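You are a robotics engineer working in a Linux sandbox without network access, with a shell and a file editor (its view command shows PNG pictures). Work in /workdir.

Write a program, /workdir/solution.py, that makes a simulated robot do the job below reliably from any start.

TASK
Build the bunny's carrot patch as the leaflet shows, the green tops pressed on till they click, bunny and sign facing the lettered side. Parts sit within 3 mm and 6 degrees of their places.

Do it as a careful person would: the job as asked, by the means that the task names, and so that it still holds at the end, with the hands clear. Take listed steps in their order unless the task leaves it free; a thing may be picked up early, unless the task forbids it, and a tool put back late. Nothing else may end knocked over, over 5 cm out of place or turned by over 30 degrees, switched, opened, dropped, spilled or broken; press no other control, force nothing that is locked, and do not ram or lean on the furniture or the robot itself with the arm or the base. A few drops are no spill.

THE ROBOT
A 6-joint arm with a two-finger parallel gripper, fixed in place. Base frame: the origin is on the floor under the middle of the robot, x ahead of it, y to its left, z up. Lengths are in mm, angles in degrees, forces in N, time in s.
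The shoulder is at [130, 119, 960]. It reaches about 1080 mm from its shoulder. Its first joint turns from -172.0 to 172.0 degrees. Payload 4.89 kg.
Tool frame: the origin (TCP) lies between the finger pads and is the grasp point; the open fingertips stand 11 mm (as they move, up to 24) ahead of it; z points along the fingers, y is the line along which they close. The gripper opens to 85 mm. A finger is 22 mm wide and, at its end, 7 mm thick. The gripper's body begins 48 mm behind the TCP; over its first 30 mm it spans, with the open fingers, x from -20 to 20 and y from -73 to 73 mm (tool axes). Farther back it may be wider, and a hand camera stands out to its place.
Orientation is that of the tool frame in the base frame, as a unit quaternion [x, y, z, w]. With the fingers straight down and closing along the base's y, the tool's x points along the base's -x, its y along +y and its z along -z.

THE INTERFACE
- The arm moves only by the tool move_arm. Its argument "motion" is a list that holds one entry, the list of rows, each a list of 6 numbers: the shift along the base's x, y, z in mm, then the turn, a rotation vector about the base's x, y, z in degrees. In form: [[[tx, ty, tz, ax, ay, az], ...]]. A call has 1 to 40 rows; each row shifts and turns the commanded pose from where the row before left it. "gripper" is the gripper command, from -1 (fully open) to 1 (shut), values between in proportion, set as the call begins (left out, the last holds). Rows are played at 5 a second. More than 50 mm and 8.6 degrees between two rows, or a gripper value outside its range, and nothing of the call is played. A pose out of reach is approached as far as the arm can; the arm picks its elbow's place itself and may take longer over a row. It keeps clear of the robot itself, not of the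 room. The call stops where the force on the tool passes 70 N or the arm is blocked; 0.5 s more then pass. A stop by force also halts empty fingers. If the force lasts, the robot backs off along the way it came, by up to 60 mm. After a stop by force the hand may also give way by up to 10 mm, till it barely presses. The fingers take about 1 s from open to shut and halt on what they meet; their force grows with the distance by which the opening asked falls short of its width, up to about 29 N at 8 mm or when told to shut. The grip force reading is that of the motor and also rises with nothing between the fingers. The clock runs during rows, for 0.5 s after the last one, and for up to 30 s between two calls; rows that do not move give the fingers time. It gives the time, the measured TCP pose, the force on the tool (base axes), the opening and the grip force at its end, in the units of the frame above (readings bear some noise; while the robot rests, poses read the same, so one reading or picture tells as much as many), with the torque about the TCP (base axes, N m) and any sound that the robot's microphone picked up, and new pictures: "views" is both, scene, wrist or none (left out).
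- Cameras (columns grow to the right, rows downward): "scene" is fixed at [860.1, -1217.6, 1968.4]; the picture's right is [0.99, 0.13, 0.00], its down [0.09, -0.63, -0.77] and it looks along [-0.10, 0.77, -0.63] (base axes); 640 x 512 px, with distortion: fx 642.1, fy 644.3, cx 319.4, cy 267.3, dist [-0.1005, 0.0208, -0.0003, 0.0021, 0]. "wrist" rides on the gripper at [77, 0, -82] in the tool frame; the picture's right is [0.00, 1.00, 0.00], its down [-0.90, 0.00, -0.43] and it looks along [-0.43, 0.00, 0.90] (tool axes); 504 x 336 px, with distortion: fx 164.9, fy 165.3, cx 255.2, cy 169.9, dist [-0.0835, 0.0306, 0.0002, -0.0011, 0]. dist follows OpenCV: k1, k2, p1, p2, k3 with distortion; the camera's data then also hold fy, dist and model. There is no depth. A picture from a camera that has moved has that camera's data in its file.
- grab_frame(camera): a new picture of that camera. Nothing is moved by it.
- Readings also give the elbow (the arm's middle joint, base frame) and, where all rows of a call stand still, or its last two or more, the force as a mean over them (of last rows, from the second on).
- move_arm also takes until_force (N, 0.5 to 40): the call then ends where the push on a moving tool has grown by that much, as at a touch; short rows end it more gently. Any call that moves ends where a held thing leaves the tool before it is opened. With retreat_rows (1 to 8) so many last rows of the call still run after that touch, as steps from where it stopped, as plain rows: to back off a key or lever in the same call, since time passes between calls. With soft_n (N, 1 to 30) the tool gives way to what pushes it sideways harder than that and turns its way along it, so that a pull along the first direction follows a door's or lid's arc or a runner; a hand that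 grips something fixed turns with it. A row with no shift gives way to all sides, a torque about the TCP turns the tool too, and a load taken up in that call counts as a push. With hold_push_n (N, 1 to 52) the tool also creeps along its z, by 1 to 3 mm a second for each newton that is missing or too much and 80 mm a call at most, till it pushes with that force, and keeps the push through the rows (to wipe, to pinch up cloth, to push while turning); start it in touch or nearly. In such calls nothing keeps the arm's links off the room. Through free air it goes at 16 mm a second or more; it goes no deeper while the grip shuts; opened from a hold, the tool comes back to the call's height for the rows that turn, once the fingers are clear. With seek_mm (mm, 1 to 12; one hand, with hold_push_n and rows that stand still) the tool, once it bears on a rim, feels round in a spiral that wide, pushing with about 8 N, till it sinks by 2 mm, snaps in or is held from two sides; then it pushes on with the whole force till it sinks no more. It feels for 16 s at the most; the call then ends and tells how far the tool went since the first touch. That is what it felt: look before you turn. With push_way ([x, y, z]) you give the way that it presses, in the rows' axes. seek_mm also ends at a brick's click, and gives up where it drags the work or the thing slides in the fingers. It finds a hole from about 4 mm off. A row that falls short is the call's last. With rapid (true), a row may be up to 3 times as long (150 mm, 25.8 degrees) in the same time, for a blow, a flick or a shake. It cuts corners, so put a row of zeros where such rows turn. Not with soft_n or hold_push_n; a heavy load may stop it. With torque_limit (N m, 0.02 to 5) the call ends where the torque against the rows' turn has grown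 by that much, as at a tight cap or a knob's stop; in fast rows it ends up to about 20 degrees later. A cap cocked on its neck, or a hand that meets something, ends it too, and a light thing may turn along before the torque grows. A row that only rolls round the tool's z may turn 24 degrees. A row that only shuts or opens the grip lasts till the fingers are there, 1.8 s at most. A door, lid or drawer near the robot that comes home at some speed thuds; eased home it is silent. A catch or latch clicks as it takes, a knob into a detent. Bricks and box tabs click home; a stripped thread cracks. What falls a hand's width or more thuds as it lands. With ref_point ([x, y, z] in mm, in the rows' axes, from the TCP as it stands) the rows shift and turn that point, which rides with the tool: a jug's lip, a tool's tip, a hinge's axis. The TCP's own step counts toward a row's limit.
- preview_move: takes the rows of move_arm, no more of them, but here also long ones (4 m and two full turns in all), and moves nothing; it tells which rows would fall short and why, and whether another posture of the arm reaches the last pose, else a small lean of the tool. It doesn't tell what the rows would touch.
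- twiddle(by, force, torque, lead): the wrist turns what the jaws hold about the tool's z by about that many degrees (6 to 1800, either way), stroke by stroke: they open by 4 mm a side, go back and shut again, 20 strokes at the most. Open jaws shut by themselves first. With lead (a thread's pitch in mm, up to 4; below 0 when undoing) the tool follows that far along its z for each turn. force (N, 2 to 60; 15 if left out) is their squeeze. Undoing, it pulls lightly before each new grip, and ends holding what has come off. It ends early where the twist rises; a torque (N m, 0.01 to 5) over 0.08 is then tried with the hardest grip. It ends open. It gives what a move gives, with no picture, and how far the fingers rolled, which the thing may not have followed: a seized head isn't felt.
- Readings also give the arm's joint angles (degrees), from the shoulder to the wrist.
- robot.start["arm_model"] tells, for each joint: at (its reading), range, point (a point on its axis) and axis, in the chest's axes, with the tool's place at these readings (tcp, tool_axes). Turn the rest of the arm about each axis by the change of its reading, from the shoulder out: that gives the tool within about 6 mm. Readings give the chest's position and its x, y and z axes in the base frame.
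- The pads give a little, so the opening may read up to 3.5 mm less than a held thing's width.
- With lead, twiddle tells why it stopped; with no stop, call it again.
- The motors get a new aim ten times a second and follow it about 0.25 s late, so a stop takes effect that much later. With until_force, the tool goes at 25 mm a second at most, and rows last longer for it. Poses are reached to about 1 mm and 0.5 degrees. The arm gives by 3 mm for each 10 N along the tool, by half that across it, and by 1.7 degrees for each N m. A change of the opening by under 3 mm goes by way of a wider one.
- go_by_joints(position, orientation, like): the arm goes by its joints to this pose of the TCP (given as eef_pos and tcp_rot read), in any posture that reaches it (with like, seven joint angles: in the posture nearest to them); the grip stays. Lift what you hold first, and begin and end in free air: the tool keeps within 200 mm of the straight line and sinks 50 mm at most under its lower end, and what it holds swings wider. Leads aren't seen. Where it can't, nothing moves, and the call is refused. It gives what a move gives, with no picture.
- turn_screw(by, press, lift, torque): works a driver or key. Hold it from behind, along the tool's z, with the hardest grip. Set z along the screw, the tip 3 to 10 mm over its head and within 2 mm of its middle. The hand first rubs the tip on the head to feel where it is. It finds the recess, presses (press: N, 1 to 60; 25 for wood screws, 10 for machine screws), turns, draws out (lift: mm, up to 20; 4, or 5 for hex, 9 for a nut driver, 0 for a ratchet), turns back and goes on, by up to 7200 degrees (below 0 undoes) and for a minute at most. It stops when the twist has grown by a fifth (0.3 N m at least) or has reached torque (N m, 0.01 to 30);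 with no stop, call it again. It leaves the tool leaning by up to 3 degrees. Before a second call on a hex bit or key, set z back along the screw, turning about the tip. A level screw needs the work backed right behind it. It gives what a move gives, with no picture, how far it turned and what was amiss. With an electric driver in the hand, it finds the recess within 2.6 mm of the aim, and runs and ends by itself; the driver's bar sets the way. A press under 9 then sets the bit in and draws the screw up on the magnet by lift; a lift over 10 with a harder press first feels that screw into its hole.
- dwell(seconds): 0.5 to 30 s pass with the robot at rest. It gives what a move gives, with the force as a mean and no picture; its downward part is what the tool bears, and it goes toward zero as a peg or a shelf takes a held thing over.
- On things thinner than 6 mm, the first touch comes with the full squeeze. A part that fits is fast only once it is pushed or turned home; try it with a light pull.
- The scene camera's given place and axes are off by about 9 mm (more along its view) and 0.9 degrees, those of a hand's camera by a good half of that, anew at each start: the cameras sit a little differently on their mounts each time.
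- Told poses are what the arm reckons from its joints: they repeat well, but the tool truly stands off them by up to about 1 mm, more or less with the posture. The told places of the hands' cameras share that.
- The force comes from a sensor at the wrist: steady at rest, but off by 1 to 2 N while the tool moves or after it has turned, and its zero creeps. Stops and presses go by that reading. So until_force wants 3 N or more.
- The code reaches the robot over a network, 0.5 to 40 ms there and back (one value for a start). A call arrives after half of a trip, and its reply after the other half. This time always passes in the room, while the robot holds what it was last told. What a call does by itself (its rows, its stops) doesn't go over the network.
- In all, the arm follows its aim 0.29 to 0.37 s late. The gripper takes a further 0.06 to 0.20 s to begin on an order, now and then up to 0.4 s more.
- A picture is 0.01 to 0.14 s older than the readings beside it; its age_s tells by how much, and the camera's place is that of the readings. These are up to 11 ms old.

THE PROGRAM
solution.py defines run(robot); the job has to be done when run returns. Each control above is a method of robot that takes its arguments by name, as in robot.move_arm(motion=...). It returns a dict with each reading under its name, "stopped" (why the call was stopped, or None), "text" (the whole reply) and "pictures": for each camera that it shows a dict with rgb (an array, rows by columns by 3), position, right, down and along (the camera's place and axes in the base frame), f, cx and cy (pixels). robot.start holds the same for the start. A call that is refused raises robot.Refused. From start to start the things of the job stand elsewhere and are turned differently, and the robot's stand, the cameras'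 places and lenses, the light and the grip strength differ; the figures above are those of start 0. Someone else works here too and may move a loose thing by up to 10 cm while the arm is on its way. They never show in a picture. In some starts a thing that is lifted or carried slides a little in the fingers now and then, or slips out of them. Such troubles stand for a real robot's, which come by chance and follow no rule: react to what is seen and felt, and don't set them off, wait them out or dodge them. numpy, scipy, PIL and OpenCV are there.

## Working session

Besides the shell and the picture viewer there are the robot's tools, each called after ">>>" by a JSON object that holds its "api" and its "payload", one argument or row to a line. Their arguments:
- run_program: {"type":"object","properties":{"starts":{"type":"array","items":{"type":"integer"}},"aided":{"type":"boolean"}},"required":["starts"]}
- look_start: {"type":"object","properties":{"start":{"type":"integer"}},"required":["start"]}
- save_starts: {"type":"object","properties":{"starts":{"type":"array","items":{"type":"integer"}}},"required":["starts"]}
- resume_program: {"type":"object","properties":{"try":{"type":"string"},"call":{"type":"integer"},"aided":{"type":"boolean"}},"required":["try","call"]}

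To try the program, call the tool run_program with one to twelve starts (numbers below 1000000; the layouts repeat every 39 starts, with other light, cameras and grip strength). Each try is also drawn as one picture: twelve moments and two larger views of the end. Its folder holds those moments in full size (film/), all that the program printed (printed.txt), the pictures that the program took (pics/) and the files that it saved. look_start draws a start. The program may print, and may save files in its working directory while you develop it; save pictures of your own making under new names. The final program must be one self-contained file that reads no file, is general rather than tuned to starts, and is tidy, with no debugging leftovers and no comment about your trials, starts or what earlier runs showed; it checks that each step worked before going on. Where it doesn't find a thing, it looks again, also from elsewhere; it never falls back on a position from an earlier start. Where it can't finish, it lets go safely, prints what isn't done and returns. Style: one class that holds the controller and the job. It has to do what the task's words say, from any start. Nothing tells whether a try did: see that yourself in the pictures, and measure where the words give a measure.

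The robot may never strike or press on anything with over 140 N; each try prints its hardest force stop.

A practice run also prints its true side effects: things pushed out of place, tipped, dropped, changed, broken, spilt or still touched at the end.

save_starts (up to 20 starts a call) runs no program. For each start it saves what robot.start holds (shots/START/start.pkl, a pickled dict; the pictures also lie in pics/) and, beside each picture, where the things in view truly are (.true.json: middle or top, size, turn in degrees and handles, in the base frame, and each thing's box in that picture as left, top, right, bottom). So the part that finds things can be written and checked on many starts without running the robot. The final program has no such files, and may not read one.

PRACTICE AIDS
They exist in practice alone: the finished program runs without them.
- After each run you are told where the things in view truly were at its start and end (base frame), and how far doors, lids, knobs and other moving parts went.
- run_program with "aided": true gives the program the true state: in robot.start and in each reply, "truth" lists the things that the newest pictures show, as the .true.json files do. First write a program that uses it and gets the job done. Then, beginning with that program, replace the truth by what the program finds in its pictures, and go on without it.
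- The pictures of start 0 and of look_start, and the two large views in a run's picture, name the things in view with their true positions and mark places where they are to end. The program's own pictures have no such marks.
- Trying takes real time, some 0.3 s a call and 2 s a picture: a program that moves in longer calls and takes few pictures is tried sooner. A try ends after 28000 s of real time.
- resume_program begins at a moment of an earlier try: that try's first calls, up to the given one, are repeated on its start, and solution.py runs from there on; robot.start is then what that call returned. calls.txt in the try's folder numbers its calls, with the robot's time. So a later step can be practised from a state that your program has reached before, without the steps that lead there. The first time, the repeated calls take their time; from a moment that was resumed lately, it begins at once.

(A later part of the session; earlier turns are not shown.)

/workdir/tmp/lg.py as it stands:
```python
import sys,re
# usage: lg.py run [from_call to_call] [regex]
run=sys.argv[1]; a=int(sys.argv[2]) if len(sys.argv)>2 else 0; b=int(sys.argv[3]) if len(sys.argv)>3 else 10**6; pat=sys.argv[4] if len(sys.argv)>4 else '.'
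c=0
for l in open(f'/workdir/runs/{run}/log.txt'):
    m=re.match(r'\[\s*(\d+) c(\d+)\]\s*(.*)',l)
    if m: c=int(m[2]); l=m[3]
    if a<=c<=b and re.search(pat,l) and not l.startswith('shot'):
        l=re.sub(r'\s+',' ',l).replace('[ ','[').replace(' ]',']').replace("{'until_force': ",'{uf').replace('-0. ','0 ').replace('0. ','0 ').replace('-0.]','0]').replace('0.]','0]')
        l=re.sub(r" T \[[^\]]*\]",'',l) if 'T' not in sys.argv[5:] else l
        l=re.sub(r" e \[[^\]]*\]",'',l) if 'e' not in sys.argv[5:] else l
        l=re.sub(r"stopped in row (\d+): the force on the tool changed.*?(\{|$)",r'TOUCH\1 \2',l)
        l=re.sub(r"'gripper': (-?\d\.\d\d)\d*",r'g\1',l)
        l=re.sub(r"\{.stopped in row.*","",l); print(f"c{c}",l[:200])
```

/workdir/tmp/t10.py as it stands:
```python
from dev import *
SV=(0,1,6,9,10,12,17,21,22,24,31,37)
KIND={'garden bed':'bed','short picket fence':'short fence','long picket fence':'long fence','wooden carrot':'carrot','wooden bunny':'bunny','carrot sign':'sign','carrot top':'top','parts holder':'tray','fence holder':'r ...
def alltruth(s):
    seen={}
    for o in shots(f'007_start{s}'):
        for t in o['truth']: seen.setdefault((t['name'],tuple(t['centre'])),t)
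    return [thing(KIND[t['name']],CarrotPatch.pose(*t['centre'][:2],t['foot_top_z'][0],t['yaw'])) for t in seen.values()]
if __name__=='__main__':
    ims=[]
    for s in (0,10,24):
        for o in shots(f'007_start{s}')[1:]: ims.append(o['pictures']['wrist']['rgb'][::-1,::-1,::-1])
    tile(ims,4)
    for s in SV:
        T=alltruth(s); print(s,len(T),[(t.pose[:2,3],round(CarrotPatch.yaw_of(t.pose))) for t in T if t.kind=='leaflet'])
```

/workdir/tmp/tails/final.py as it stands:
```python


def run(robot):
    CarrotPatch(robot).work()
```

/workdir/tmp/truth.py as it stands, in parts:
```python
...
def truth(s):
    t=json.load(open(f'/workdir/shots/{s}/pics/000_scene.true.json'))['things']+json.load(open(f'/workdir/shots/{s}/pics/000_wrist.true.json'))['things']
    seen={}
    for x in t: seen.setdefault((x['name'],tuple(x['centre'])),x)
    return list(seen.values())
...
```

>>> {"api": "run_program", "payload": {
  "starts": [13,19,20,10,25,100,101,102,104,105,106,107],
  "aided": true
}}

```text
start 13: the program ran to its end; ended at 564 s after 290 calls; force stops 0; side effects: none; picture: runs/016_start13/film.png
truly, at the start (base frame, mm): garden bed middle [514.0, -266.0, 783.0], turned -109.0 degrees; short picket fence middle [469.0, -5.0, 772.0], turned -91.0 degrees; short picket fence middle [519.0, -6.0, 772.0], turned -91.0 degrees; long picket fence middle [569.0, -7.0, 772.0], turned -91.0 degrees; long picket fence middle [619.0, -8.0, 772.0], turned -91.0 degrees; wooden carrot middle [786.0, -580.0, 781.0], turned 56.0 degrees; wooden carrot middle [389.0, -627.0, 781.0], turned 63.0 degrees; wooden carrot middle [542.0, -447.0, 781.0], turned -158.0 degrees; wooden bunny middle [725.0, -706.0, 805.0], turned -116.0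 degrees; carrot sign middle [610.0, -545.0, 811.0], turned -93.0 degrees; carrot top middle [471.0, -522.0, 787.0], turned -93.0 degrees; carrot top middle [468.0, -584.0, 787.0], turned -93.0 degrees; carrot top middle [465.0, -646.0, 787.0], turned -93.0 degrees; parts holder middle [538.0, -587.0, 756.0], turned -93.0 degrees; leaflet middle [779.0, -324.0, 873.0], turned -93.0 degrees
truly, at the end (base frame, mm): garden bed middle [514.0, -266.0, 783.0], turned -109.0 degrees; short picket fence middle [547.0, -172.0, 796.0], turned -19.0 degrees; short picket fence middle [480.0, -360.0, 796.0], turned -20.0 degrees; long picket fence middle [451.0, -244.0, 796.0], turned -109.0 degrees; long picket fence middle [576.0, -287.0, 796.0], turned -109.0 degrees; wooden carrot middle [474.0, -306.0, 789.0], turned 82.0 degrees; wooden carrot middle [507.0, -210.0, 789.0], turned 104.0 degrees; wooden carrot middle [490.0, -257.0, 789.0], turned 108.0 degrees; wooden bunny middle [524.0, -314.0, 813.0], turned -108.0 degrees; carrot sign middle [552.0, -234.0, 813.0], turned -109.0 degrees; carrot top middle [507.0, -211.0, 845.0], turned -74.0 degrees; carrot top middle [475.0, -306.0, 845.0], turned -1.0 degrees; carrot top middle [491.0, -258.0, 845.0], turned -56.0 degrees; leaflet middle [779.0, -324.0, 873.0], turned -93.0 degrees; fence holder middle [544.0, -6.0, 750.0], turned -91.0 degrees; parts holder middle [538.0, -587.0, 756.0], turned -93.0 degrees
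The carrot patch is built.
1+++++++++++

start 19: the program ran to its end; ended at 520 s after 253 calls; force stops 0; side effects: none; picture: runs/016_start19/film.png
truly, at the start (base frame, mm): garden bed middle [511.0, -340.0, 783.0], turned 75.0 degrees; short picket fence middle [327.0, -70.0, 772.0], turned -81.0 degrees; short picket fence middle [376.0, -63.0, 772.0], turned -81.0 degrees; long picket fence middle [425.0, -55.0, 772.0], turned -81.0 degrees; long picket fence middle [475.0, -48.0, 772.0], turned -81.0 degrees; wooden carrot middle [384.0, -770.0, 781.0], turned -7.0 degrees; wooden carrot middle [596.0, -585.0, 781.0], turned 164.0 degrees; wooden carrot middle [499.0, -762.0, 781.0], turned -135.0 degrees; wooden bunny middle [308.0, -368.0, 805.0], turned 150.0 degrees; carrot sign middle [477.0, -560.0, 811.0], turned -86.0 degrees; carrot top middle [336.0, -554.0, 787.0], turned -86.0 degrees; carrot top middle [341.0, -616.0, 787.0], turned -86.0 degrees; carrot top middle [345.0, -678.0, 787.0], turned -86.0 degrees; leaflet middle [733.0, -354.0, 873.0], turned -91.0 degrees; fence holder middle [401.0, -59.0, 750.0], turned -81.0 degrees; parts holder middle [410.0, -610.0, 756.0], turned -86.0 degrees
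truly, at the end (base frame, mm): garden bed middle [511.0, -340.0, 783.0], turned 75.0 degrees; short picket fence middle [485.0, -437.0, 796.0], turned -15.0 degrees; short picket fence middle [538.0, -243.0, 796.0], turned -15.0 degrees; long picket fence middle [448.0, -322.0, 796.0], turned -105.0 degrees; long picket fence middle [575.0, -358.0, 796.0], turned -105.0 degrees; wooden carrot middle [520.0, -395.0, 789.0], turned -113.0 degrees; wooden carrot middle [534.0, -347.0, 789.0], turned -77.0 degrees; wooden carrot middle [548.0, -298.0, 789.0], turned 151.0 degrees; wooden bunny middle [498.0, -292.0, 813.0], turned 74.0 degrees; carrot sign middle [475.0, -374.0, 813.0], turned 75.0 degrees; carrot top middle [534.0, -348.0, 845.0], turned -51.0 degrees; carrot top middle [547.0, -298.0, 845.0], turned -178.0 degrees; carrot top middle [521.0, -396.0, 845.0], turned -70.0 degrees; leaflet middle [733.0, -354.0, 873.0], turned -91.0 degrees; parts holder middle [410.0, -610.0, 756.0], turned -86.0 degrees; fence holder middle [401.0, -59.0, 750.0], turned -81.0 degrees
The carrot patch is built.
++++++++++++

start 20: the program ran to its end; ended at 511 s after 253 calls; force stops 0; side effects: none; picture: runs/016_start20/film.png
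truly, at the start (base frame, mm): garden bed middle [553.0, -272.0, 783.0], turned -120.0 degrees; short picket fence middle [541.0, -7.0, 772.0], turned -86.0 degrees; short picket fence middle [590.0, -4.0, 772.0], turned -86.0 degrees; long picket fence middle [640.0, -1.0, 772.0], turned -86.0 degrees; long picket fence middle [690.0, 2.0, 772.0], turned -86.0 degrees; wooden carrot middle [769.0, -486.0, 781.0], turned 13.0 degrees; wooden carrot middle [414.0, -568.0, 781.0], turned 22.0 degrees; wooden carrot middle [484.0, -709.0, 781.0], turned -155.0 degrees; wooden bunny middle [414.0, -475.0, 805.0], turned -34.0 degrees; carrot sign middle [631.0, -530.0, 811.0], turned -90.0 degrees; carrot top middle [491.0, -514.0, 787.0], turned -90.0 degrees; carrot top middle [491.0, -576.0, 787.0], turned -90.0 degrees; carrot top middle [491.0, -638.0, 787.0], turned -90.0 degrees; fence holder middle [615.0, -3.0, 750.0], turned -86.0 degrees
truly, at the end (base frame, mm): garden bed middle [553.0, -272.0, 783.0], turned -120.0 degrees; short picket fence middle [602.0, -185.0, 796.0], turned -30.0 degrees; short picket fence middle [503.0, -359.0, 796.0], turned -30.0 degrees; long picket fence middle [609.0, -305.0, 796.0], turned -120.0 degrees; long picket fence middle [496.0, -239.0, 796.0], turned 60.0 degrees; wooden carrot middle [557.0, -217.0, 789.0], turned 28.0 degrees; wooden carrot middle [531.0, -259.0, 789.0], turned 112.0 degrees; wooden carrot middle [506.0, -303.0, 789.0], turned -65.0 degrees; wooden bunny middle [555.0, -321.0, 813.0], turned -120.0 degrees; carrot sign middle [597.0, -248.0, 813.0], turned -120.0 degrees; carrot top middle [557.0, -217.0, 845.0], turned -12.0 degrees; carrot top middle [531.0, -260.0, 845.0], turned -84.0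 degrees; carrot top middle [506.0, -304.0, 845.0], turned -66.0 degrees; leaflet middle [834.0, -188.0, 873.0], turned -90.0 degrees; parts holder middle [561.0, -575.0, 756.0], turned -90.0 degrees; fence holder middle [615.0, -3.0, 750.0], turned -86.0 degrees
The carrot patch is built.
++++++++++++

start 10: the program ran to its end; ended at 525 s after 256 calls; force stops 0; side effects: none; picture: runs/016_start10/film.png
truly, at the start (base frame, mm): garden bed middle [537.0, -419.0, 783.0], turned -90.0 degrees; short picket fence middle [523.0, -166.0, 772.0], turned -52.0 degrees; short picket fence middle [563.0, -135.0, 772.0], turned -52.0 degrees; long picket fence middle [602.0, -105.0, 772.0], turned -52.0 degrees; long picket fence middle [642.0, -74.0, 772.0], turned -52.0 degrees; wooden carrot middle [712.0, -515.0, 781.0], turned -9.0 degrees; wooden carrot middle [662.0, -538.0, 781.0], turned -36.0 degrees; wooden carrot middle [453.0, -660.0, 781.0], turned -37.0 degrees; wooden bunny middle [869.0, -628.0, 805.0], turned 17.0 degrees; carrot sign middle [677.0, -635.0, 811.0], turned -90.0 degrees; carrot top middle [537.0, -618.0, 787.0], turned -90.0 degrees; carrot top middle [536.0, -680.0, 787.0], turned -90.0 degrees; carrot top middle [536.0, -742.0, 787.0], turned -90.0 degrees
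truly, at the end (base frame, mm): garden bed middle [537.0, -419.0, 783.0], turned -90.0 degrees; short picket fence middle [538.0, -319.0, 796.0], turned 0.0 degrees; short picket fence middle [537.0, -519.0, 796.0], turned 0.0 degrees; long picket fence middle [603.0, -419.0, 796.0], turned -90.0 degrees; long picket fence middle [471.0, -420.0, 796.0], turned -90.0 degrees; wooden carrot middle [513.0, -418.0, 789.0], turned -174.0 degrees; wooden carrot middle [513.0, -469.0, 789.0], turned -125.0 degrees; wooden carrot middle [513.0, -369.0, 789.0], turned 8.0 degrees; wooden bunny middle [564.0, -462.0, 813.0], turned -90.0 degrees; carrot sign middle [564.0, -376.0, 813.0], turned -90.0 degrees; carrot top middle [512.0, -419.0, 845.0], turned -162.0 degrees; carrot top middle [514.0, -469.0, 845.0], turned -36.0 degrees; carrot top middle [513.0, -370.0, 845.0], turned -54.0 degrees; parts holder middle [606.0, -680.0, 756.0], turned -90.0 degrees; leaflet middle [871.0, -343.0, 873.0], turned -90.0 degrees
The carrot patch is built.
++++++++++++

start 25: the program ran to its end; ended at 517 s after 252 calls; force stops 0; side effects: none; picture: runs/016_start25/film.png
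truly, at the start (base frame, mm): garden bed middle [495.0, -455.0, 783.0], turned -106.0 degrees; short picket fence middle [357.0, -97.0, 772.0], turned -111.0 degrees; short picket fence middle [404.0, -114.0, 772.0], turned -111.0 degrees; long picket fence middle [451.0, -132.0, 772.0], turned -111.0 degrees; long picket fence middle [497.0, -150.0, 772.0], turned -111.0 degrees; wooden carrot middle [314.0, -626.0, 781.0], turned 95.0 degrees; wooden carrot middle [291.0, -460.0, 781.0], turned -73.0 degrees; wooden carrot middle [376.0, -857.0, 781.0], turned -56.0 degrees; wooden bunny middle [695.0, -783.0, 805.0], turned 50.0 degrees; carrot sign middle [550.0, -661.0, 811.0], turned -91.0 degrees; carrot top middle [411.0, -642.0, 787.0], turned -91.0 degrees; carrot top middle [409.0, -704.0, 787.0], turned -91.0 degrees; carrot top middle [408.0, -766.0, 787.0], turned -91.0 degrees; parts holder middle [479.0, -704.0, 756.0], turned -91.0 degrees; leaflet middle [722.0, -443.0, 873.0], turned -91.0 degrees
truly, at the end (base frame, mm): garden bed middle [495.0, -455.0, 783.0], turned -106.0 degrees; short picket fence middle [522.0, -359.0, 796.0], turned -16.0 degrees; short picket fence middle [468.0, -551.0, 796.0], turned -16.0 degrees; long picket fence middle [559.0, -473.0, 796.0], turned -106.0 degrees; long picket fence middle [432.0, -438.0, 796.0], turned -106.0 degrees; wooden carrot middle [472.0, -448.0, 789.0], turned 19.0 degrees; wooden carrot middle [485.0, -400.0, 789.0], turned -29.0 degrees; wooden carrot middle [458.0, -497.0, 789.0], turned 48.0 degrees; wooden bunny middle [508.0, -503.0, 813.0], turned -106.0 degrees; carrot sign middle [532.0, -422.0, 813.0], turned -106.0 degrees; carrot top middle [486.0, -401.0, 845.0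], turned -70.0 degrees; carrot top middle [472.0, -449.0, 845.0], turned -70.0 degrees; carrot top middle [459.0, -497.0, 845.0], turned 2.0 degrees; leaflet middle [722.0, -443.0, 873.0], turned -91.0 degrees; parts holder middle [479.0, -704.0, 756.0], turned -91.0 degrees
The carrot patch is built.
++++++++++++

start 100: the program ran to its end; ended at 490 s after 249 calls; force stops 0; side effects: none; picture: runs/016_start100/film.png
truly, at the start (base frame, mm): garden bed middle [452.0, -392.0, 783.0], turned -144.0 degrees; short picket fence middle [383.0, -96.0, 772.0], turned -80.0 degrees; short picket fence middle [432.0, -88.0, 772.0], turned -80.0 degrees; long picket fence middle [482.0, -79.0, 772.0], turned -80.0 degrees; long picket fence middle [531.0, -70.0, 772.0], turned -80.0 degrees; wooden carrot middle [409.0, -634.0, 781.0], turned -23.0 degrees; wooden carrot middle [668.0, -707.0, 781.0], turned 126.0 degrees; wooden carrot middle [532.0, -814.0, 781.0], turned -112.0 degrees; wooden bunny middle [625.0, -393.0, 805.0], turned 113.0 degrees; carrot sign middle [628.0, -620.0, 811.0], turned -94.0 degrees; carrot top middle [489.0, -595.0, 787.0], turned -94.0 degrees; carrot top middle [485.0, -657.0, 787.0], turned -94.0 degrees; carrot top middle [481.0, -718.0, 787.0], turned -94.0 degrees
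truly, at the end (base frame, mm): garden bed middle [452.0, -392.0, 783.0], turned -144.0 degrees; short picket fence middle [533.0, -333.0, 796.0], turned -54.0 degrees; short picket fence middle [372.0, -450.0, 796.0], turned -54.0 degrees; long picket fence middle [491.0, -445.0, 796.0], turned -144.0 degrees; long picket fence middle [413.0, -338.0, 796.0], turned 36.0 degrees; wooden carrot middle [479.0, -343.0, 789.0], turned -2.0 degrees; wooden carrot middle [397.0, -402.0, 789.0], turned 177.0 degrees; wooden carrot middle [437.0, -372.0, 789.0], turned -46.0 degrees; wooden bunny middle [434.0, -438.0, 813.0], turned -144.0 degrees; carrot sign middle [502.0, -388.0, 813.0], turned -144.0 degrees; carrot top middle [398.0, -403.0, 845.0], turned -36.0 degrees; carrot top middle [479.0, -343.0, 845.0], turned 72.0 degrees; carrot top middle [437.0, -373.0, 845.0], turned -71.0 degrees; parts holder middle [555.0, -660.0, 756.0], turned -94.0 degrees; leaflet middle [782.0, -379.0, 873.0], turned -90.0 degrees
The carrot patch is built.
++++++++++++

start 101: the program ran to its end; ended at 89 s after 41 calls; force stops 0; side effects: none; picture: runs/016_start101/film.png
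truly, at the start (base frame, mm): garden bed middle [561.0, -409.0, 783.0], turned -169.0 degrees; short picket fence middle [526.0, -182.0, 772.0], turned -74.0 degrees; short picket fence middle [574.0, -168.0, 772.0], turned -74.0 degrees; long picket fence middle [622.0, -154.0, 772.0], turned -74.0 degrees; long picket fence middle [670.0, -140.0, 772.0], turned -74.0 degrees; wooden carrot middle [715.0, -710.0, 781.0], turned 59.0 degrees; wooden carrot middle [414.0, -726.0, 781.0], turned -40.0 degrees; wooden carrot middle [485.0, -564.0, 781.0], turned -46.0 degrees; wooden bunny middle [740.0, -775.0, 747.0], turned -56.0 degrees; carrot sign middle [631.0, -680.0, 811.0], turned -90.0 degrees; carrot top middle [491.0, -664.0, 787.0], turned -90.0 degrees; carrot top middle [491.0, -726.0, 787.0], turned -90.0 degrees; carrot top middle [491.0, -788.0, 787.0], turned -90.0 degrees; parts holder middle [561.0, -725.0, 756.0], turned -90.0 degrees; fence holder middle [598.0, -161.0, 750.0], turned -74.0 degrees
truly, at the end (base frame, mm): garden bed middle [561.0, -409.0, 783.0], turned -169.0 degrees; short picket fence middle [526.0, -182.0, 772.0], turned -74.0 degrees; short picket fence middle [574.0, -168.0, 772.0], turned -74.0 degrees; long picket fence middle [622.0, -154.0, 772.0], turned -74.0 degrees; long picket fence middle [670.0, -140.0, 772.0], turned -74.0 degrees; wooden carrot middle [715.0, -710.0, 781.0], turned 59.0 degrees; wooden carrot middle [414.0, -726.0, 781.0], turned -40.0 degrees; wooden carrot middle [485.0, -564.0, 781.0], turned -46.0 degrees; wooden bunny middle [740.0, -775.0, 747.0], turned -56.0 degrees; carrot sign middle [631.0, -680.0, 811.0], turned -90.0 degrees; carrot top middle [491.0, -664.0, 787.0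], turned -90.0 degrees; carrot top middle [491.0, -726.0, 787.0], turned -90.0 degrees; carrot top middle [491.0, -788.0, 787.0], turned -90.0 degrees; parts holder middle [561.0, -725.0, 756.0], turned -90.0 degrees
Not done: not to be seen: bunny. Not in place: short fence, short fence, long fence, long fence, top, top, top, sign, carrot, carrot, carrot.

start 102: the program ran to its end; ended at 501 s after 251 calls; force stops 0; side effects: none; picture: runs/016_start102/film.png
truly, at the start (base frame, mm): garden bed middle [414.0, -395.0, 783.0], turned -90.0 degrees; short picket fence middle [429.0, -136.0, 772.0], turned -73.0 degrees; short picket fence middle [477.0, -121.0, 772.0], turned -73.0 degrees; long picket fence middle [525.0, -106.0, 772.0], turned -73.0 degrees; long picket fence middle [573.0, -91.0, 772.0], turned -73.0 degrees; wooden carrot middle [508.0, -919.0, 781.0], turned -86.0 degrees; wooden carrot middle [591.0, -595.0, 781.0], turned -125.0 degrees; wooden carrot middle [460.0, -586.0, 781.0], turned 132.0 degrees; wooden bunny middle [374.0, -571.0, 805.0], turned 88.0 degrees; carrot sign middle [581.0, -680.0, 811.0], turned -90.0 degrees; carrot top middle [441.0, -664.0, 787.0], turned -90.0 degrees; carrot top middle [441.0, -726.0, 787.0], turned -90.0 degrees; carrot top middle [441.0, -788.0, 787.0], turned -90.0 degrees; fence holder middle [501.0, -114.0, 750.0], turned -73.0 degrees
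truly, at the end (base frame, mm): garden bed middle [414.0, -395.0, 783.0], turned -90.0 degrees; short picket fence middle [414.0, -295.0, 796.0], turned 0.0 degrees; short picket fence middle [413.0, -495.0, 796.0], turned 0.0 degrees; long picket fence middle [480.0, -396.0, 796.0], turned -90.0 degrees; long picket fence middle [348.0, -394.0, 796.0], turned -90.0 degrees; wooden carrot middle [390.0, -445.0, 789.0], turned 34.0 degrees; wooden carrot middle [390.0, -344.0, 789.0], turned -96.0 degrees; wooden carrot middle [390.0, -394.0, 789.0], turned 56.0 degrees; wooden bunny middle [440.0, -437.0, 813.0], turned -90.0 degrees; carrot sign middle [440.0, -353.0, 813.0], turned -90.0 degrees; carrot top middle [390.0, -345.0, 845.0], turned -55.0 degrees; carrot top middle [390.0, -395.0, 845.0], turned -54.0 degrees; carrot top middle [391.0, -445.0, 845.0], turned 18.0 degrees; parts holder middle [511.0, -725.0, 756.0], turned -90.0 degrees; leaflet middle [785.0, -395.0, 873.0], turned -90.0 degrees
The carrot patch is built.
++++++++++++

start 104: the program ran to its end; ended at 528 s after 251 calls; force stops 0; side effects: none; picture: runs/016_start104/film.png
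truly, at the start (base frame, mm): garden bed middle [473.0, -338.0, 783.0], turned 48.0 degrees; short picket fence middle [376.0, -36.0, 772.0], turned -82.0 degrees; short picket fence middle [425.0, -29.0, 772.0], turned -82.0 degrees; long picket fence middle [475.0, -23.0, 772.0], turned -82.0 degrees; long picket fence middle [525.0, -16.0, 772.0], turned -82.0 degrees; wooden carrot middle [417.0, -707.0, 781.0], turned 115.0 degrees; wooden carrot middle [298.0, -418.0, 781.0], turned 41.0 degrees; wooden carrot middle [601.0, -608.0, 781.0], turned 99.0 degrees; wooden bunny middle [649.0, -749.0, 805.0], turned 13.0 degrees; carrot sign middle [529.0, -556.0, 811.0], turned -90.0 degrees; carrot top middle [389.0, -539.0, 787.0], turned -90.0 degrees; carrot top middle [389.0, -601.0, 787.0], turned -90.0 degrees; carrot top middle [388.0, -663.0, 787.0], turned -90.0 degrees; leaflet middle [735.0, -345.0, 873.0], turned -90.0 degrees; fence holder middle [450.0, -26.0, 750.0], turned -82.0 degrees
truly, at the end (base frame, mm): garden bed middle [473.0, -338.0, 783.0], turned 48.0 degrees; short picket fence middle [407.0, -413.0, 796.0], turned -42.0 degrees; short picket fence middle [539.0, -263.0, 796.0], turned -41.0 degrees; long picket fence middle [423.0, -294.0, 796.0], turned -131.0 degrees; long picket fence middle [522.0, -381.0, 796.0], turned 48.0 degrees; wooden carrot middle [524.0, -316.0, 789.0], turned -167.0 degrees; wooden carrot middle [457.0, -391.0, 789.0], turned 74.0 degrees; wooden carrot middle [491.0, -355.0, 789.0], turned -122.0 degrees; wooden bunny middle [481.0, -288.0, 813.0], turned 49.0 degrees; carrot sign middle [425.0, -352.0, 813.0], turned 48.0 degrees; carrot top middle [491.0, -354.0, 845.0], turned 85.0 degrees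; carrot top middle [457.0, -392.0, 845.0], turned -77.0 degrees; carrot top middle [523.0, -315.0, 845.0], turned 157.0 degrees; leaflet middle [735.0, -345.0, 873.0], turned -90.0 degrees; parts holder middle [459.0, -600.0, 756.0], turned -90.0 degrees
The carrot patch is built.
++++++++++++

start 105: the program ran to its end; ended at 502 s after 249 calls; force stops 0; side effects: none; picture: runs/016_start105/film.png
truly, at the start (base frame, mm): garden bed middle [637.0, -270.0, 783.0], turned -100.0 degrees; short picket fence middle [536.0, 31.0, 772.0], turned -83.0 degrees; short picket fence middle [585.0, 37.0, 772.0], turned -83.0 degrees; long picket fence middle [635.0, 43.0, 772.0], turned -83.0 degrees; long picket fence middle [685.0, 49.0, 772.0], turned -83.0 degrees; wooden carrot middle [462.0, -242.0, 781.0], turned -147.0 degrees; wooden carrot middle [779.0, -637.0, 781.0], turned 50.0 degrees; wooden carrot middle [456.0, -639.0, 781.0], turned 53.0 degrees; wooden bunny middle [467.0, -468.0, 805.0], turned -157.0 degrees; carrot sign middle [703.0, -517.0, 811.0], turned -89.0 degrees; carrot top middle [563.0, -505.0, 787.0], turned -89.0 degrees; carrot top middle [564.0, -567.0, 787.0], turned -89.0 degrees; carrot top middle [565.0, -629.0, 787.0], turned -89.0 degrees; fence holder middle [610.0, 40.0, 750.0], turned -83.0 degrees; leaflet middle [854.0, -228.0, 873.0], turned -90.0 degrees
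truly, at the end (base frame, mm): garden bed middle [637.0, -270.0, 783.0], turned -100.0 degrees; short picket fence middle [656.0, -172.0, 796.0], turned -10.0 degrees; short picket fence middle [619.0, -368.0, 796.0], turned -11.0 degrees; long picket fence middle [703.0, -282.0, 796.0], turned -100.0 degrees; long picket fence middle [572.0, -258.0, 796.0], turned -100.0 degrees; wooden carrot middle [622.0, -217.0, 789.0], turned -127.0 degrees; wooden carrot middle [614.0, -265.0, 789.0], turned 129.0 degrees; wooden carrot middle [604.0, -315.0, 789.0], turned 163.0 degrees; wooden bunny middle [656.0, -316.0, 813.0], turned -100.0 degrees; carrot sign middle [670.0, -233.0, 813.0], turned -100.0 degrees; carrot top middle [613.0, -266.0, 845.0], turned -172.0 degrees; carrot top middle [605.0, -316.0, 845.0], turned -46.0 degrees; carrot top middle [623.0, -218.0, 845.0], turned -47.0 degrees; leaflet middle [854.0, -228.0, 873.0], turned -90.0 degrees; parts holder middle [634.0, -564.0, 756.0], turned -89.0 degrees
The carrot patch is built.
++++++++++++

start 106: the program ran to its end; ended at 509 s after 249 calls; force stops 0; side effects: none; picture: runs/016_start106/film.png
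truly, at the start (base frame, mm): garden bed middle [423.0, -336.0, 783.0], turned 164.0 degrees; short picket fence middle [442.0, -40.0, 772.0], turned -87.0 degrees; short picket fence middle [492.0, -38.0, 772.0], turned -87.0 degrees; long picket fence middle [542.0, -35.0, 772.0], turned -87.0 degrees; long picket fence middle [592.0, -33.0, 772.0], turned -87.0 degrees; wooden carrot middle [563.0, -482.0, 781.0], turned 41.0 degrees; wooden carrot middle [342.0, -477.0, 781.0], turned 115.0 degrees; wooden carrot middle [401.0, -767.0, 781.0], turned 49.0 degrees; wooden bunny middle [661.0, -654.0, 805.0], turned -38.0 degrees; carrot sign middle [531.0, -580.0, 811.0], turned -90.0 degrees; carrot top middle [391.0, -564.0, 787.0], turned -90.0 degrees; carrot top middle [391.0, -626.0, 787.0], turned -90.0 degrees; carrot top middle [391.0, -688.0, 787.0], turned -90.0 degrees; leaflet middle [733.0, -339.0, 873.0], turned -90.0 degrees; fence holder middle [517.0, -37.0, 750.0], turned -87.0 degrees
truly, at the end (base frame, mm): garden bed middle [423.0, -336.0, 783.0], turned 164.0 degrees; short picket fence middle [519.0, -364.0, 796.0], turned -106.0 degrees; short picket fence middle [327.0, -309.0, 796.0], turned -106.0 degrees; long picket fence middle [405.0, -400.0, 796.0], turned -16.0 degrees; long picket fence middle [440.0, -273.0, 796.0], turned -15.0 degrees; wooden carrot middle [380.0, -299.0, 789.0], turned 55.0 degrees; wooden carrot middle [428.0, -312.0, 789.0], turned 100.0 degrees; wooden carrot middle [477.0, -327.0, 789.0], turned 33.0 degrees; wooden bunny middle [375.0, -351.0, 813.0], turned 164.0 degrees; carrot sign middle [457.0, -373.0, 813.0], turned 164.0 degrees; carrot top middle [428.0, -313.0, 845.0], turned -105.0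 degrees; carrot top middle [381.0, -300.0, 845.0], turned -89.0 degrees; carrot top middle [478.0, -327.0, 845.0], turned 21.0 degrees; leaflet middle [733.0, -339.0, 873.0], turned -90.0 degrees; parts holder middle [461.0, -625.0, 756.0], turned -90.0 degrees
The carrot patch is built.
++++++++++++

start 107: the program ran to its end; ended at 501 s after 251 calls; force stops 0; side effects: none; picture: runs/016_start107/film.png
truly, at the start (base frame, mm): garden bed middle [551.0, -251.0, 783.0], turned -98.0 degrees; short picket fence middle [475.0, 34.0, 772.0], turned -95.0 degrees; short picket fence middle [525.0, 30.0, 772.0], turned -95.0 degrees; long picket fence middle [575.0, 25.0, 772.0], turned -95.0 degrees; long picket fence middle [624.0, 21.0, 772.0], turned -95.0 degrees; wooden carrot middle [475.0, -718.0, 781.0], turned 42.0 degrees; wooden carrot middle [351.0, -309.0, 781.0], turned 150.0 degrees; wooden carrot middle [365.0, -370.0, 781.0], turned 130.0 degrees; wooden bunny middle [594.0, -412.0, 805.0], turned 33.0 degrees; carrot sign middle [581.0, -530.0, 811.0], turned -90.0 degrees; carrot top middle [441.0, -514.0, 787.0], turned -90.0 degrees; carrot top middle [441.0, -576.0, 787.0], turned -90.0 degrees; carrot top middle [441.0, -638.0, 787.0], turned -90.0 degrees; fence holder middle [550.0, 28.0, 750.0], turned -95.0 degrees; leaflet middle [785.0, -295.0, 873.0], turned -90.0 degrees
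truly, at the end (base frame, mm): garden bed middle [551.0, -251.0, 783.0], turned -98.0 degrees; short picket fence middle [563.0, -152.0, 796.0], turned -7.0 degrees; short picket fence middle [537.0, -350.0, 796.0], turned -8.0 degrees; long picket fence middle [616.0, -260.0, 796.0], turned -97.0 degrees; long picket fence middle [485.0, -242.0, 796.0], turned -98.0 degrees; wooden carrot middle [520.0, -298.0, 789.0], turned 155.0 degrees; wooden carrot middle [533.0, -197.0, 789.0], turned 172.0 degrees; wooden carrot middle [526.0, -248.0, 789.0], turned 47.0 degrees; wooden bunny middle [572.0, -296.0, 813.0], turned -98.0 degrees; carrot sign middle [582.0, -213.0, 813.0], turned -98.0 degrees; carrot top middle [521.0, -298.0, 845.0], turned 11.0 degrees; carrot top middle [532.0, -198.0, 845.0], turned -169.0 degrees; carrot top middle [527.0, -249.0, 845.0], turned -43.0 degrees; leaflet middle [785.0, -295.0, 873.0], turned -90.0 degrees; parts holder middle [511.0, -575.0, 756.0], turned -90.0 degrees; fence holder middle [550.0, 28.0, 750.0], turned -95.0 degrees
The carrot patch is built.
++++++++++++
```

```bash
cd /workdir; for s in 13 19 20 10 25 100 102 104 105 106 107; do echo "== $s"; python3 tmp/lg.py 016_start$s 0 9999 'MOVED|DROP|SEARCH|FOUND|TROUBLE|Error' | cut -c1-130; done; cat tmp/truth.py | head -40
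```

```text
== 13
c36 DROP long fence [570.7, -13.0, 946.6] stopped in row 9: the held thing left the tool; the commanded pose is now the measured o
c36 ! TROUBLE the long fence is not where it was
c36 SEARCH long fence first shot 16
c50 FOUND long fence rack [569. -7.] z 745-798 vs [0.2 0.2 -0.6] yaw -0.1 tilt 0.2/0
c78 held short fence 32 MOVED d [-0.1 0 -19.3 0 0.2 0] before vs [0.9 0.1 18.7] yaw -0.5 tilt 0.1/1 after vs [0.8 0.1 -0.5] yaw -0
c139 held bunny 54 MOVED d [0.2 11. -4.7 7.4 -0.1 0.3] before vs [-0.6 0 5.1] yaw -0.7 tilt 0.3/7 after vs [1.8 -0.8 -0.2] yaw -0.
c141 held bunny 55 MOVED d [1.5 5.4 0.9 4. -0.9 -1.4] before vs [1.1 0.8 -0.9] yaw 0.6 tilt 0.1/4 after vs [1.8 0.2 -0.2] yaw -0.9
c270 held long fence 100 MOVED d [1.1 -0.1 -22. 0 -0.4 0] before vs [1.4 0 21.4] yaw -0.5 tilt 0.2/1 after vs [1.1 -0.9 -0.6] yaw 
== 19
c55 held short fence 22 MOVED d [0.5 0 -4.2 -0.1 -0.3 0] before vs [-0.2 -0.1 3.2] yaw -0.2 tilt 0.3/0 after vs [0.1 -0.2 -1.] yaw
c131 held carrot 49 MOVED d [3.2 0.4 -0.2 1.5 -2.8 0.5] before vs [-0.1 1.2 -0.8] yaw 8.0 tilt 0.3/3 after vs [-1.1 0.2 -1.] yaw 8
== 20
c75 held short fence 29 MOVED d [-1.5 -0.1 -4. 0 0.9 -0.1] before vs [-0.2 0 5.] yaw -0.0 tilt 0.2/0 after vs [-1.1 0.5 1.] yaw -0
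c93 held sign 35 MOVED d [0.3 0.1 -3.8 0 -0.2 0.2] before vs [-0.3 0.2 3.3] yaw 0.3 tilt 0.1/0 after vs [-0.3 0.1 -0.5] yaw 0.4 ti
c165 held carrot 61 MOVED d [-5.7 -2.2 1.4 -1.3 5.5 0.6] before vs [-0.3 2.4 -2.1] yaw 154.8 tilt 0.3/6 after vs [1. 0.6 -0.9] yaw
== 10
c121 held bunny 46 MOVED d [-1.8 -0.2 3.4 -0.1 1. 0.2] before vs [0.4 -1. -0.6] yaw -0.1 tilt 0.2/0 after vs [0.3 -0.3 2.8] yaw 0.
== 25
== 100
== 102
c129 held carrot 48 MOVED d [-5.5 -2.7 2.8 -1.7 5.7 1.4] before vs [0.8 2.2 -2.6] yaw 124.6 tilt 0.3/6 after vs [0.3 0.3 0] yaw 12
== 104
== 105
== 106
== 107
c73 held short fence 28 MOVED d [0.3 -0.1 -3.5 0 -0.1 -0.1] before vs [-0.4 0.4 2.7] yaw 0.3 tilt 0.2/0 after vs [-0.1 0.3 -0.8] y
import json,pickle,numpy as np
def truth(s):
    t=json.load(open(f'/workdir/shots/{s}/pics/000_scene.true.json'))['things']+json.load(open(f'/workdir/shots/{s}/pics/000_wrist.true.json'))['things']
    seen={}
    for x in t: seen.setdefault((x['name'],tuple(x['centre'])),x)
    return list(seen.values())
def start(s): return pickle.load(open(f'/workdir/shots/{s}/start.pkl','rb'))
```

View /workdir/runs/016_start101/film.png

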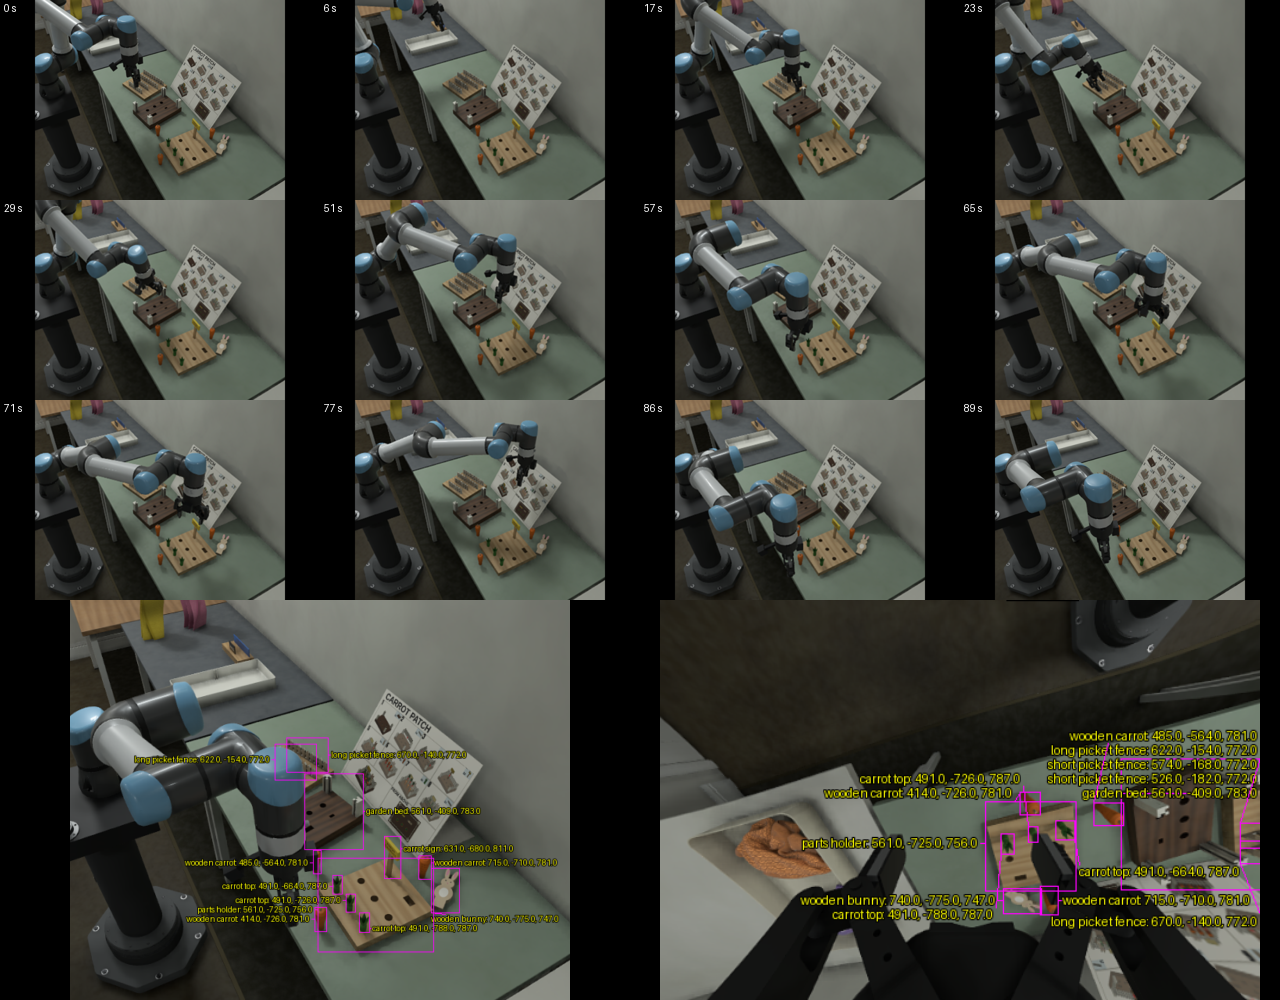

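```bash
cd /workdir; python3 - <<'EOF'
import sys; sys.path.insert(0,'/workdir/tmp')
from truth import *
import os
print(sorted(map(int,os.listdir('shots'))))
for s in range(39):
    T=truth(s)
    odd=[(x['name'],x['centre'],x.get('tilt')) for x in T if x.get('tilt',0)>3 and x['name']!='leaflet']
    b=[x['centre'] for x in T if 'bunny' in x['name']]
    print(s,b,sum('wooden carrot'==x['name'] for x in T),odd or '')
EOF
cat tmp/world.py tmp/t34.py
```

```text
[0, 1, 2, 3, 4, 5, 6, 7, 8, 9, 10, 11, 12, 13, 14, 15, 16, 17, 18, 19, 20, 21, 22, 23, 24, 25, 26, 27, 28, 29, 30, 31, 32, 33, 34, 35, 36, 37, 38]
0 [[915.0, 122.0, 805.0]] 3 
1 [[723.0, -727.0, 805.0]] 3 
2 [[641.0, -475.0, 805.0]] 3 
3 [[663.0, -515.0, 805.0]] 3 
4 [[417.0, -443.0, 805.0]] 3 
5 [[692.0, -677.0, 805.0]] 3 
6 [[502.0, -694.0, 805.0]] 3 
7 [[601.0, -451.0, 805.0]] 3 
8 [[703.0, -485.0, 805.0]] 3 
9 [[415.0, -849.0, 805.0]] 3 
10 [[869.0, -628.0, 805.0]] 3 
11 [[589.0, -572.0, 805.0]] 3 
12 [[424.0, -803.0, 805.0]] 3 
13 [[725.0, -706.0, 805.0]] 3 
14 [[625.0, -811.0, 805.0]] 3 
15 [[550.0, -716.0, 805.0]] 3 
16 [[691.0, -385.0, 805.0]] 3 
17 [[506.0, -578.0, 805.0]] 3 
18 [[376.0, -367.0, 805.0]] 3 
19 [[308.0, -368.0, 805.0]] 3 
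20 [[414.0, -475.0, 805.0]] 3 
21 [[733.0, -372.0, 805.0]] 3 
22 [[625.0, -393.0, 805.0]] 3 
23 [[740.0, -775.0, 747.0]] 3 [('wooden bunny', [740.0, -775.0, 747.0], 90)]
24 [[374.0, -570.0, 805.0]] 3 
25 [[695.0, -783.0, 805.0]] 3 
26 [[649.0, -749.0, 805.0]] 3 
27 [[467.0, -468.0, 805.0]] 3 
28 [[662.0, -654.0, 805.0]] 3 
29 [[594.0, -412.0, 805.0]] 3 
30 [[919.0, -198.0, 805.0]] 3 
31 [[526.0, -410.0, 805.0]] 3 
32 [[341.0, -490.0, 805.0]] 3 
33 [[392.0, -589.0, 805.0]] 3 
34 [[702.0, -505.0, 805.0]] 3 
35 [[718.0, -550.0, 805.0]] 3 
36 [[522.0, -805.0, 805.0]] 3 
37 [[375.0, -898.0, 805.0]] 3 
38 [[618.0, -876.0, 805.0]] 3 
from dev import *
from t10 import KIND,SV,alltruth
def world(s):
    j=make(s); T=[thing(KIND[t['name']],j.pose(*t['centre'][:2],t['foot_top_z'][0],t['yaw'])) for t in truth(s)]
    if s in SV: T=alltruth(s)+T
    def all_(k):
        out=[]
        for t in T:
            if t.kind==k and all(np.linalg.norm(t.pose[:2,3]-o[:2,3])>10 for o in out): out.append(t.pose)
        return out
    j.bed=j.new_thing('bed',all_('bed')[0])
    L=all_('leaflet')
    if L: j.leaflet=j.new_thing('leaflet',L[0])
    elif s not in (0,30):
        far=max([t.pose[0,3] for t in T if t.kind in('carrot','bunny')])
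        xy={10:(872,-344),3:(836,-446),21:(937,-257)}.get(s,(max(j.bed.pose[0,3]+260,far+30),j.bed.pose[1,3]))
        j.leaflet=j.new_thing('leaflet',j.pose(*xy,740,-90))
    lf=all_('long fence'); sf=all_('short fence'); m=(lf[0][:3,3]+lf[1][:3,3])/2; yaw=j.yaw_of(lf[0])
    R=j.pose(m[0],m[1],740,yaw)
    if j.apply(np.linalg.inv(R),sf[0][:3,3])[1]>0: R=R@j.pose(yaw=180)
    j.rack=j.new_thing('rack',R@j.pose(0,-50))
    for y,k in RACK_SLOTS: j.new_thing(k,j.rack.pose@j.pose(0,y,6),j.rack,14)
    tp=all_('top'); sg=all_('sign')
    tr=all_('tray')
    if not tr:
        if sg: tr=[sg[0]@j.pose(45,-70,-6)]
        else: tr=[j.pose(*np.mean([p[:2,3] for p in tp],0),740,j.yaw_of(tp[0]))@j.pose(0,70)]
    j.tray=j.new_thing('tray',tr[0])
    for x,y in TRAY_PEGS: j.new_thing('top',j.tray.pose@j.pose(x,y,24),j.tray,9)
    j.new_thing('sign',j.tray.pose@j.pose(*TRAY_SIGN,6),j.tray,18)
    for k in('carrot','bunny'):
        for p in all_(k): j.new_thing(k,p)
    return j
from t27 import *
rng=np.random.default_rng(int(sys.argv[1]))
for s in map(int,sys.argv[1:]):
    j=world(s); spots_patch(j); t0=time.time(); print('==',s)
    for n,(kind,seat) in enumerate(j.steps()):
        parts=[t for t in j.things if t.kind==kind and not t.done]
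        if not parts: continue
        t=parts[0]
        if n in (0,1,3,4,6,9,11):
            while True:
                st=j.stances(kind); mid=(t.pose[:2,3]+j.bed.pose[:2,3])/2+rng.normal(size=2)*90
                P=j.pose(*mid,740,rng.uniform(0,360))@st[rng.integers(1,len(st))]
                if j.gaps(j.apply(P,j.shapes[kind].edges[:,:3]),0,j.others(t)).min()>1: break
            g=j.gaps(j.apply(P,j.shapes[kind].edges[:,:3]),0,j.others(t)).min()
            t.pose,t.holder,t.depth=P,None,0; t1=time.time()
            r=chain(j,t,seat); print(' ',kind[:3],f'gap{g:.0f}','>'.join(r),f'{time.time()-t1:.0f}s',P[:2,3].round() if 'FAIL' in r or 'LOOP' in r else '',flush=True)
        t.pose,t.holder,t.done=j.seat_pose(seat,seat.places[0]),seat.holder,True
```

```bash
cd /workdir; grep -H "DROP" runs/01[3-6]*/log.txt | sed 's/runs\///; s/log.txt//; s/; the commanded.*measured one//' | cut -c1-200; grep -H "left the tool" runs/01[0-4]*/log.txt | sed 's/runs\///; s/log.txt//' | cut -c1-150 | head; python3 tmp/lg.py 016_start13 30 37 . | cut -c1-150; cat tmp/t27.py; cat runs/016_start13/calls.txt | sed -n 33,38p | cut -c1-200
```

```text
014_start20/:[ 602 c230]      DROP long fence [684.5, 73.2, 945.6] stopped in row 9: the held thing left the tool 17 {} t 405.4
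015_start19/:[1221 c300]      DROP carrot [577.7, -429.0, 971.5] stopped in row 18: the held thing left the tool 21 {} t 719.9
015_start3/:[ 479 c147]      DROP carrot [446.5, -489.4, 950.5] stopped in row 13: the held thing left the tool 17 {} t 290.1
016_start13/:[ 142 c36]      DROP long fence [570.7, -13.0, 946.6] stopped in row 9: the held thing left the tool 16 {} t 79.4
011_start19/:[ 287 c134]      move 10 {'until_force': 4} -> [474.6, -377.0, 892.1] err [-0.4 -0.4  0.3  0.2  0.   0.1] F [-0.1, 0.0, 0.1] T [0.01, -0.
011_start19/:[ 380 c172]      move 34  -> [590.6, -566.2, 968.5] err [  67.5 -171.2    0.9    1.8   -5.   176.1] F [1.6, 0.9, -0.5] T [-0.13, 0.18, -0
011_start19/:[ 380 c172]      ! TROUBLE the arm stopped on its way: stopped in row 12: the held thing left the tool; the commanded pose is now the mea
011_start19/:[ 380 c172]    ! TROUBLE the arm stopped on its way: stopped in row 12: the held thing left the tool; the commanded pose is now the measu
011_start19/:<run_path>.Trouble: the arm stopped on its way: stopped in row 12: the held thing left the tool; the commanded pose is now the measured o
012_start19/:[  87 c35]      DROP long fence [435.0, -80.1, 948.1] stopped in row 10: the held thing left the tool; the commanded pose is now the meas
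014_start20/:[ 602 c230]      DROP long fence [684.5, 73.2, 945.6] stopped in row 9: the held thing left the tool; the commanded pose is now the measu
c30 fit rack [13] sup 0.78 0.78 amt 110 d [0.6 -0.4 -0.2 0 0 0] vs [0 -0.5 -0.6] yaw -0.2 tilt 0.0/0
c30 fit long fence [13] sup 0.91 0.91 amt 127 d [0 0.1 0 0.1 0 0] vs [0 0 -0.5] yaw -0.2 tilt 0.1/0
c30 watch bed 0.74 128
c30 watch rack 0.79 110
c31 move t73 5 -> [568.9, -6.9, 837.3] err [0 0.1 -0.1 0.1 0.1 0.1] F [-2.1, -2.7, -1.9] w 21.8 0.1 
c32 fit rack [14] sup 0.76 0.77 amt 123 d [-0.2 0.1 -0.1 0 0 0] vs [0 -0.3 -0.7] yaw -0.2 tilt 0.0/0
c32 fit long fence [14] sup 0.87 0.87 amt 201 d [0 0.2 0 0.2 0 0.1] vs [0.2 0.2 -0.6] yaw -0.1 tilt 0.2/0
c33 move t76 11 {uf6} -> [568.7, -6.4, 794.8] err [-0.4 0.4 -0.5 0.1 0.3 0] F [-0.1, -0.1, 0.1] w 21.8 0.0 
c34 move t77 1 {'gripper': 1.0} -> [568.7, -6.3, 794.8] err [-0.4 0.5 -0.5 0.1 0.3 0] F [0.2, -0.2, 0.1] w 6.1 23.1 
c35 > set_down
c36 DROP long fence [570.7, -13.0, 946.6] stopped in row 9: the held thing left the tool; the commanded pose is now the measured one 16 {} t 79.4
c36 ! TROUBLE the long fence is not where it was
c36 > find_again long fence
c36 SEARCH long fence first shot 16
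c37 move t81 5 -> [585.8, 41.8, 1034.7] err [-0.9 1.4 0.4 0.1 0.1 0.4] F [-0.4, 0.3, -0.9] w 0.0 18.8 
from world import *
import time
def spots_patch(j):
    def cs(views,masks,probes,poses):
        p=poses[:,None,:3,3]+probes[0][2][None]
        x0=j.bed.pose[0,3]-150
        return np.where(np.all((p[...,0]>min(x0,400))&(p[...,0]<1000)&(p[...,1]>-850)&(p[...,1]<600),1),1.,.05)
    j.colour_score=cs; j.overview=[]
def desc(g): return '' if g is None else f"w{g.width:.0f} z{(g.tool@np.array([0,0,12,1]))[2]:.0f} x{(g.tool@np.array([0,0,12,1]))[0]:.0f} l{np.degrees(np.arccos(-g.tool[2,2])):.0f}"
def chain(j,t,seat):
    out=[]
    for _ in range(5):
        for target in itertools.chain([seat],j.rests(t,seat)):
            g,c=j.plan(t,target)
            if g is not None: break
        else: return out+['FAIL']
        p=j.best_place(t,g.in_hand,g,target)[0]
        t.pose,t.holder,t.depth=j.seat_pose(target,p),target.holder,target.depth
        out.append(f"{getattr(target.holder,'kind','table')[:4]}{j.tilt_of(t.pose):.0f}({c:.0f} {desc(g)}{' s%d'%p.short if p.short else ''})")
        if target is seat: return out
    return out+['LOOP']
if __name__=='__main__':
  for s in map(int,sys.argv[1:]):
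    j=world(s); spots_patch(j); line=[]; t0=time.time()
    for kind,seat in j.steps():
        parts=[t for t in j.things if t.kind==kind and not t.done]
        if not parts: continue
        t=min(parts,key=lambda p:j.plan(p,seat)[1] if len(parts)>1 else 0)
        r=chain(j,t,seat); t.done=True
        if len(r)>1 or 'FAIL' in r[0] or int(r[0].split('(')[1].split()[0])>20: line.append(kind[:2]+':'+'>'.join(r))
    print(s,f'{time.time()-t0:.0f}s',*line,flush=True)
33 75.9 s move_arm
34 77.1 s move_arm
35 77.1 s grab_frame
36 79.4 s move_arm
37 81.0 s move_arm
38 81.0 s grab_frame
```

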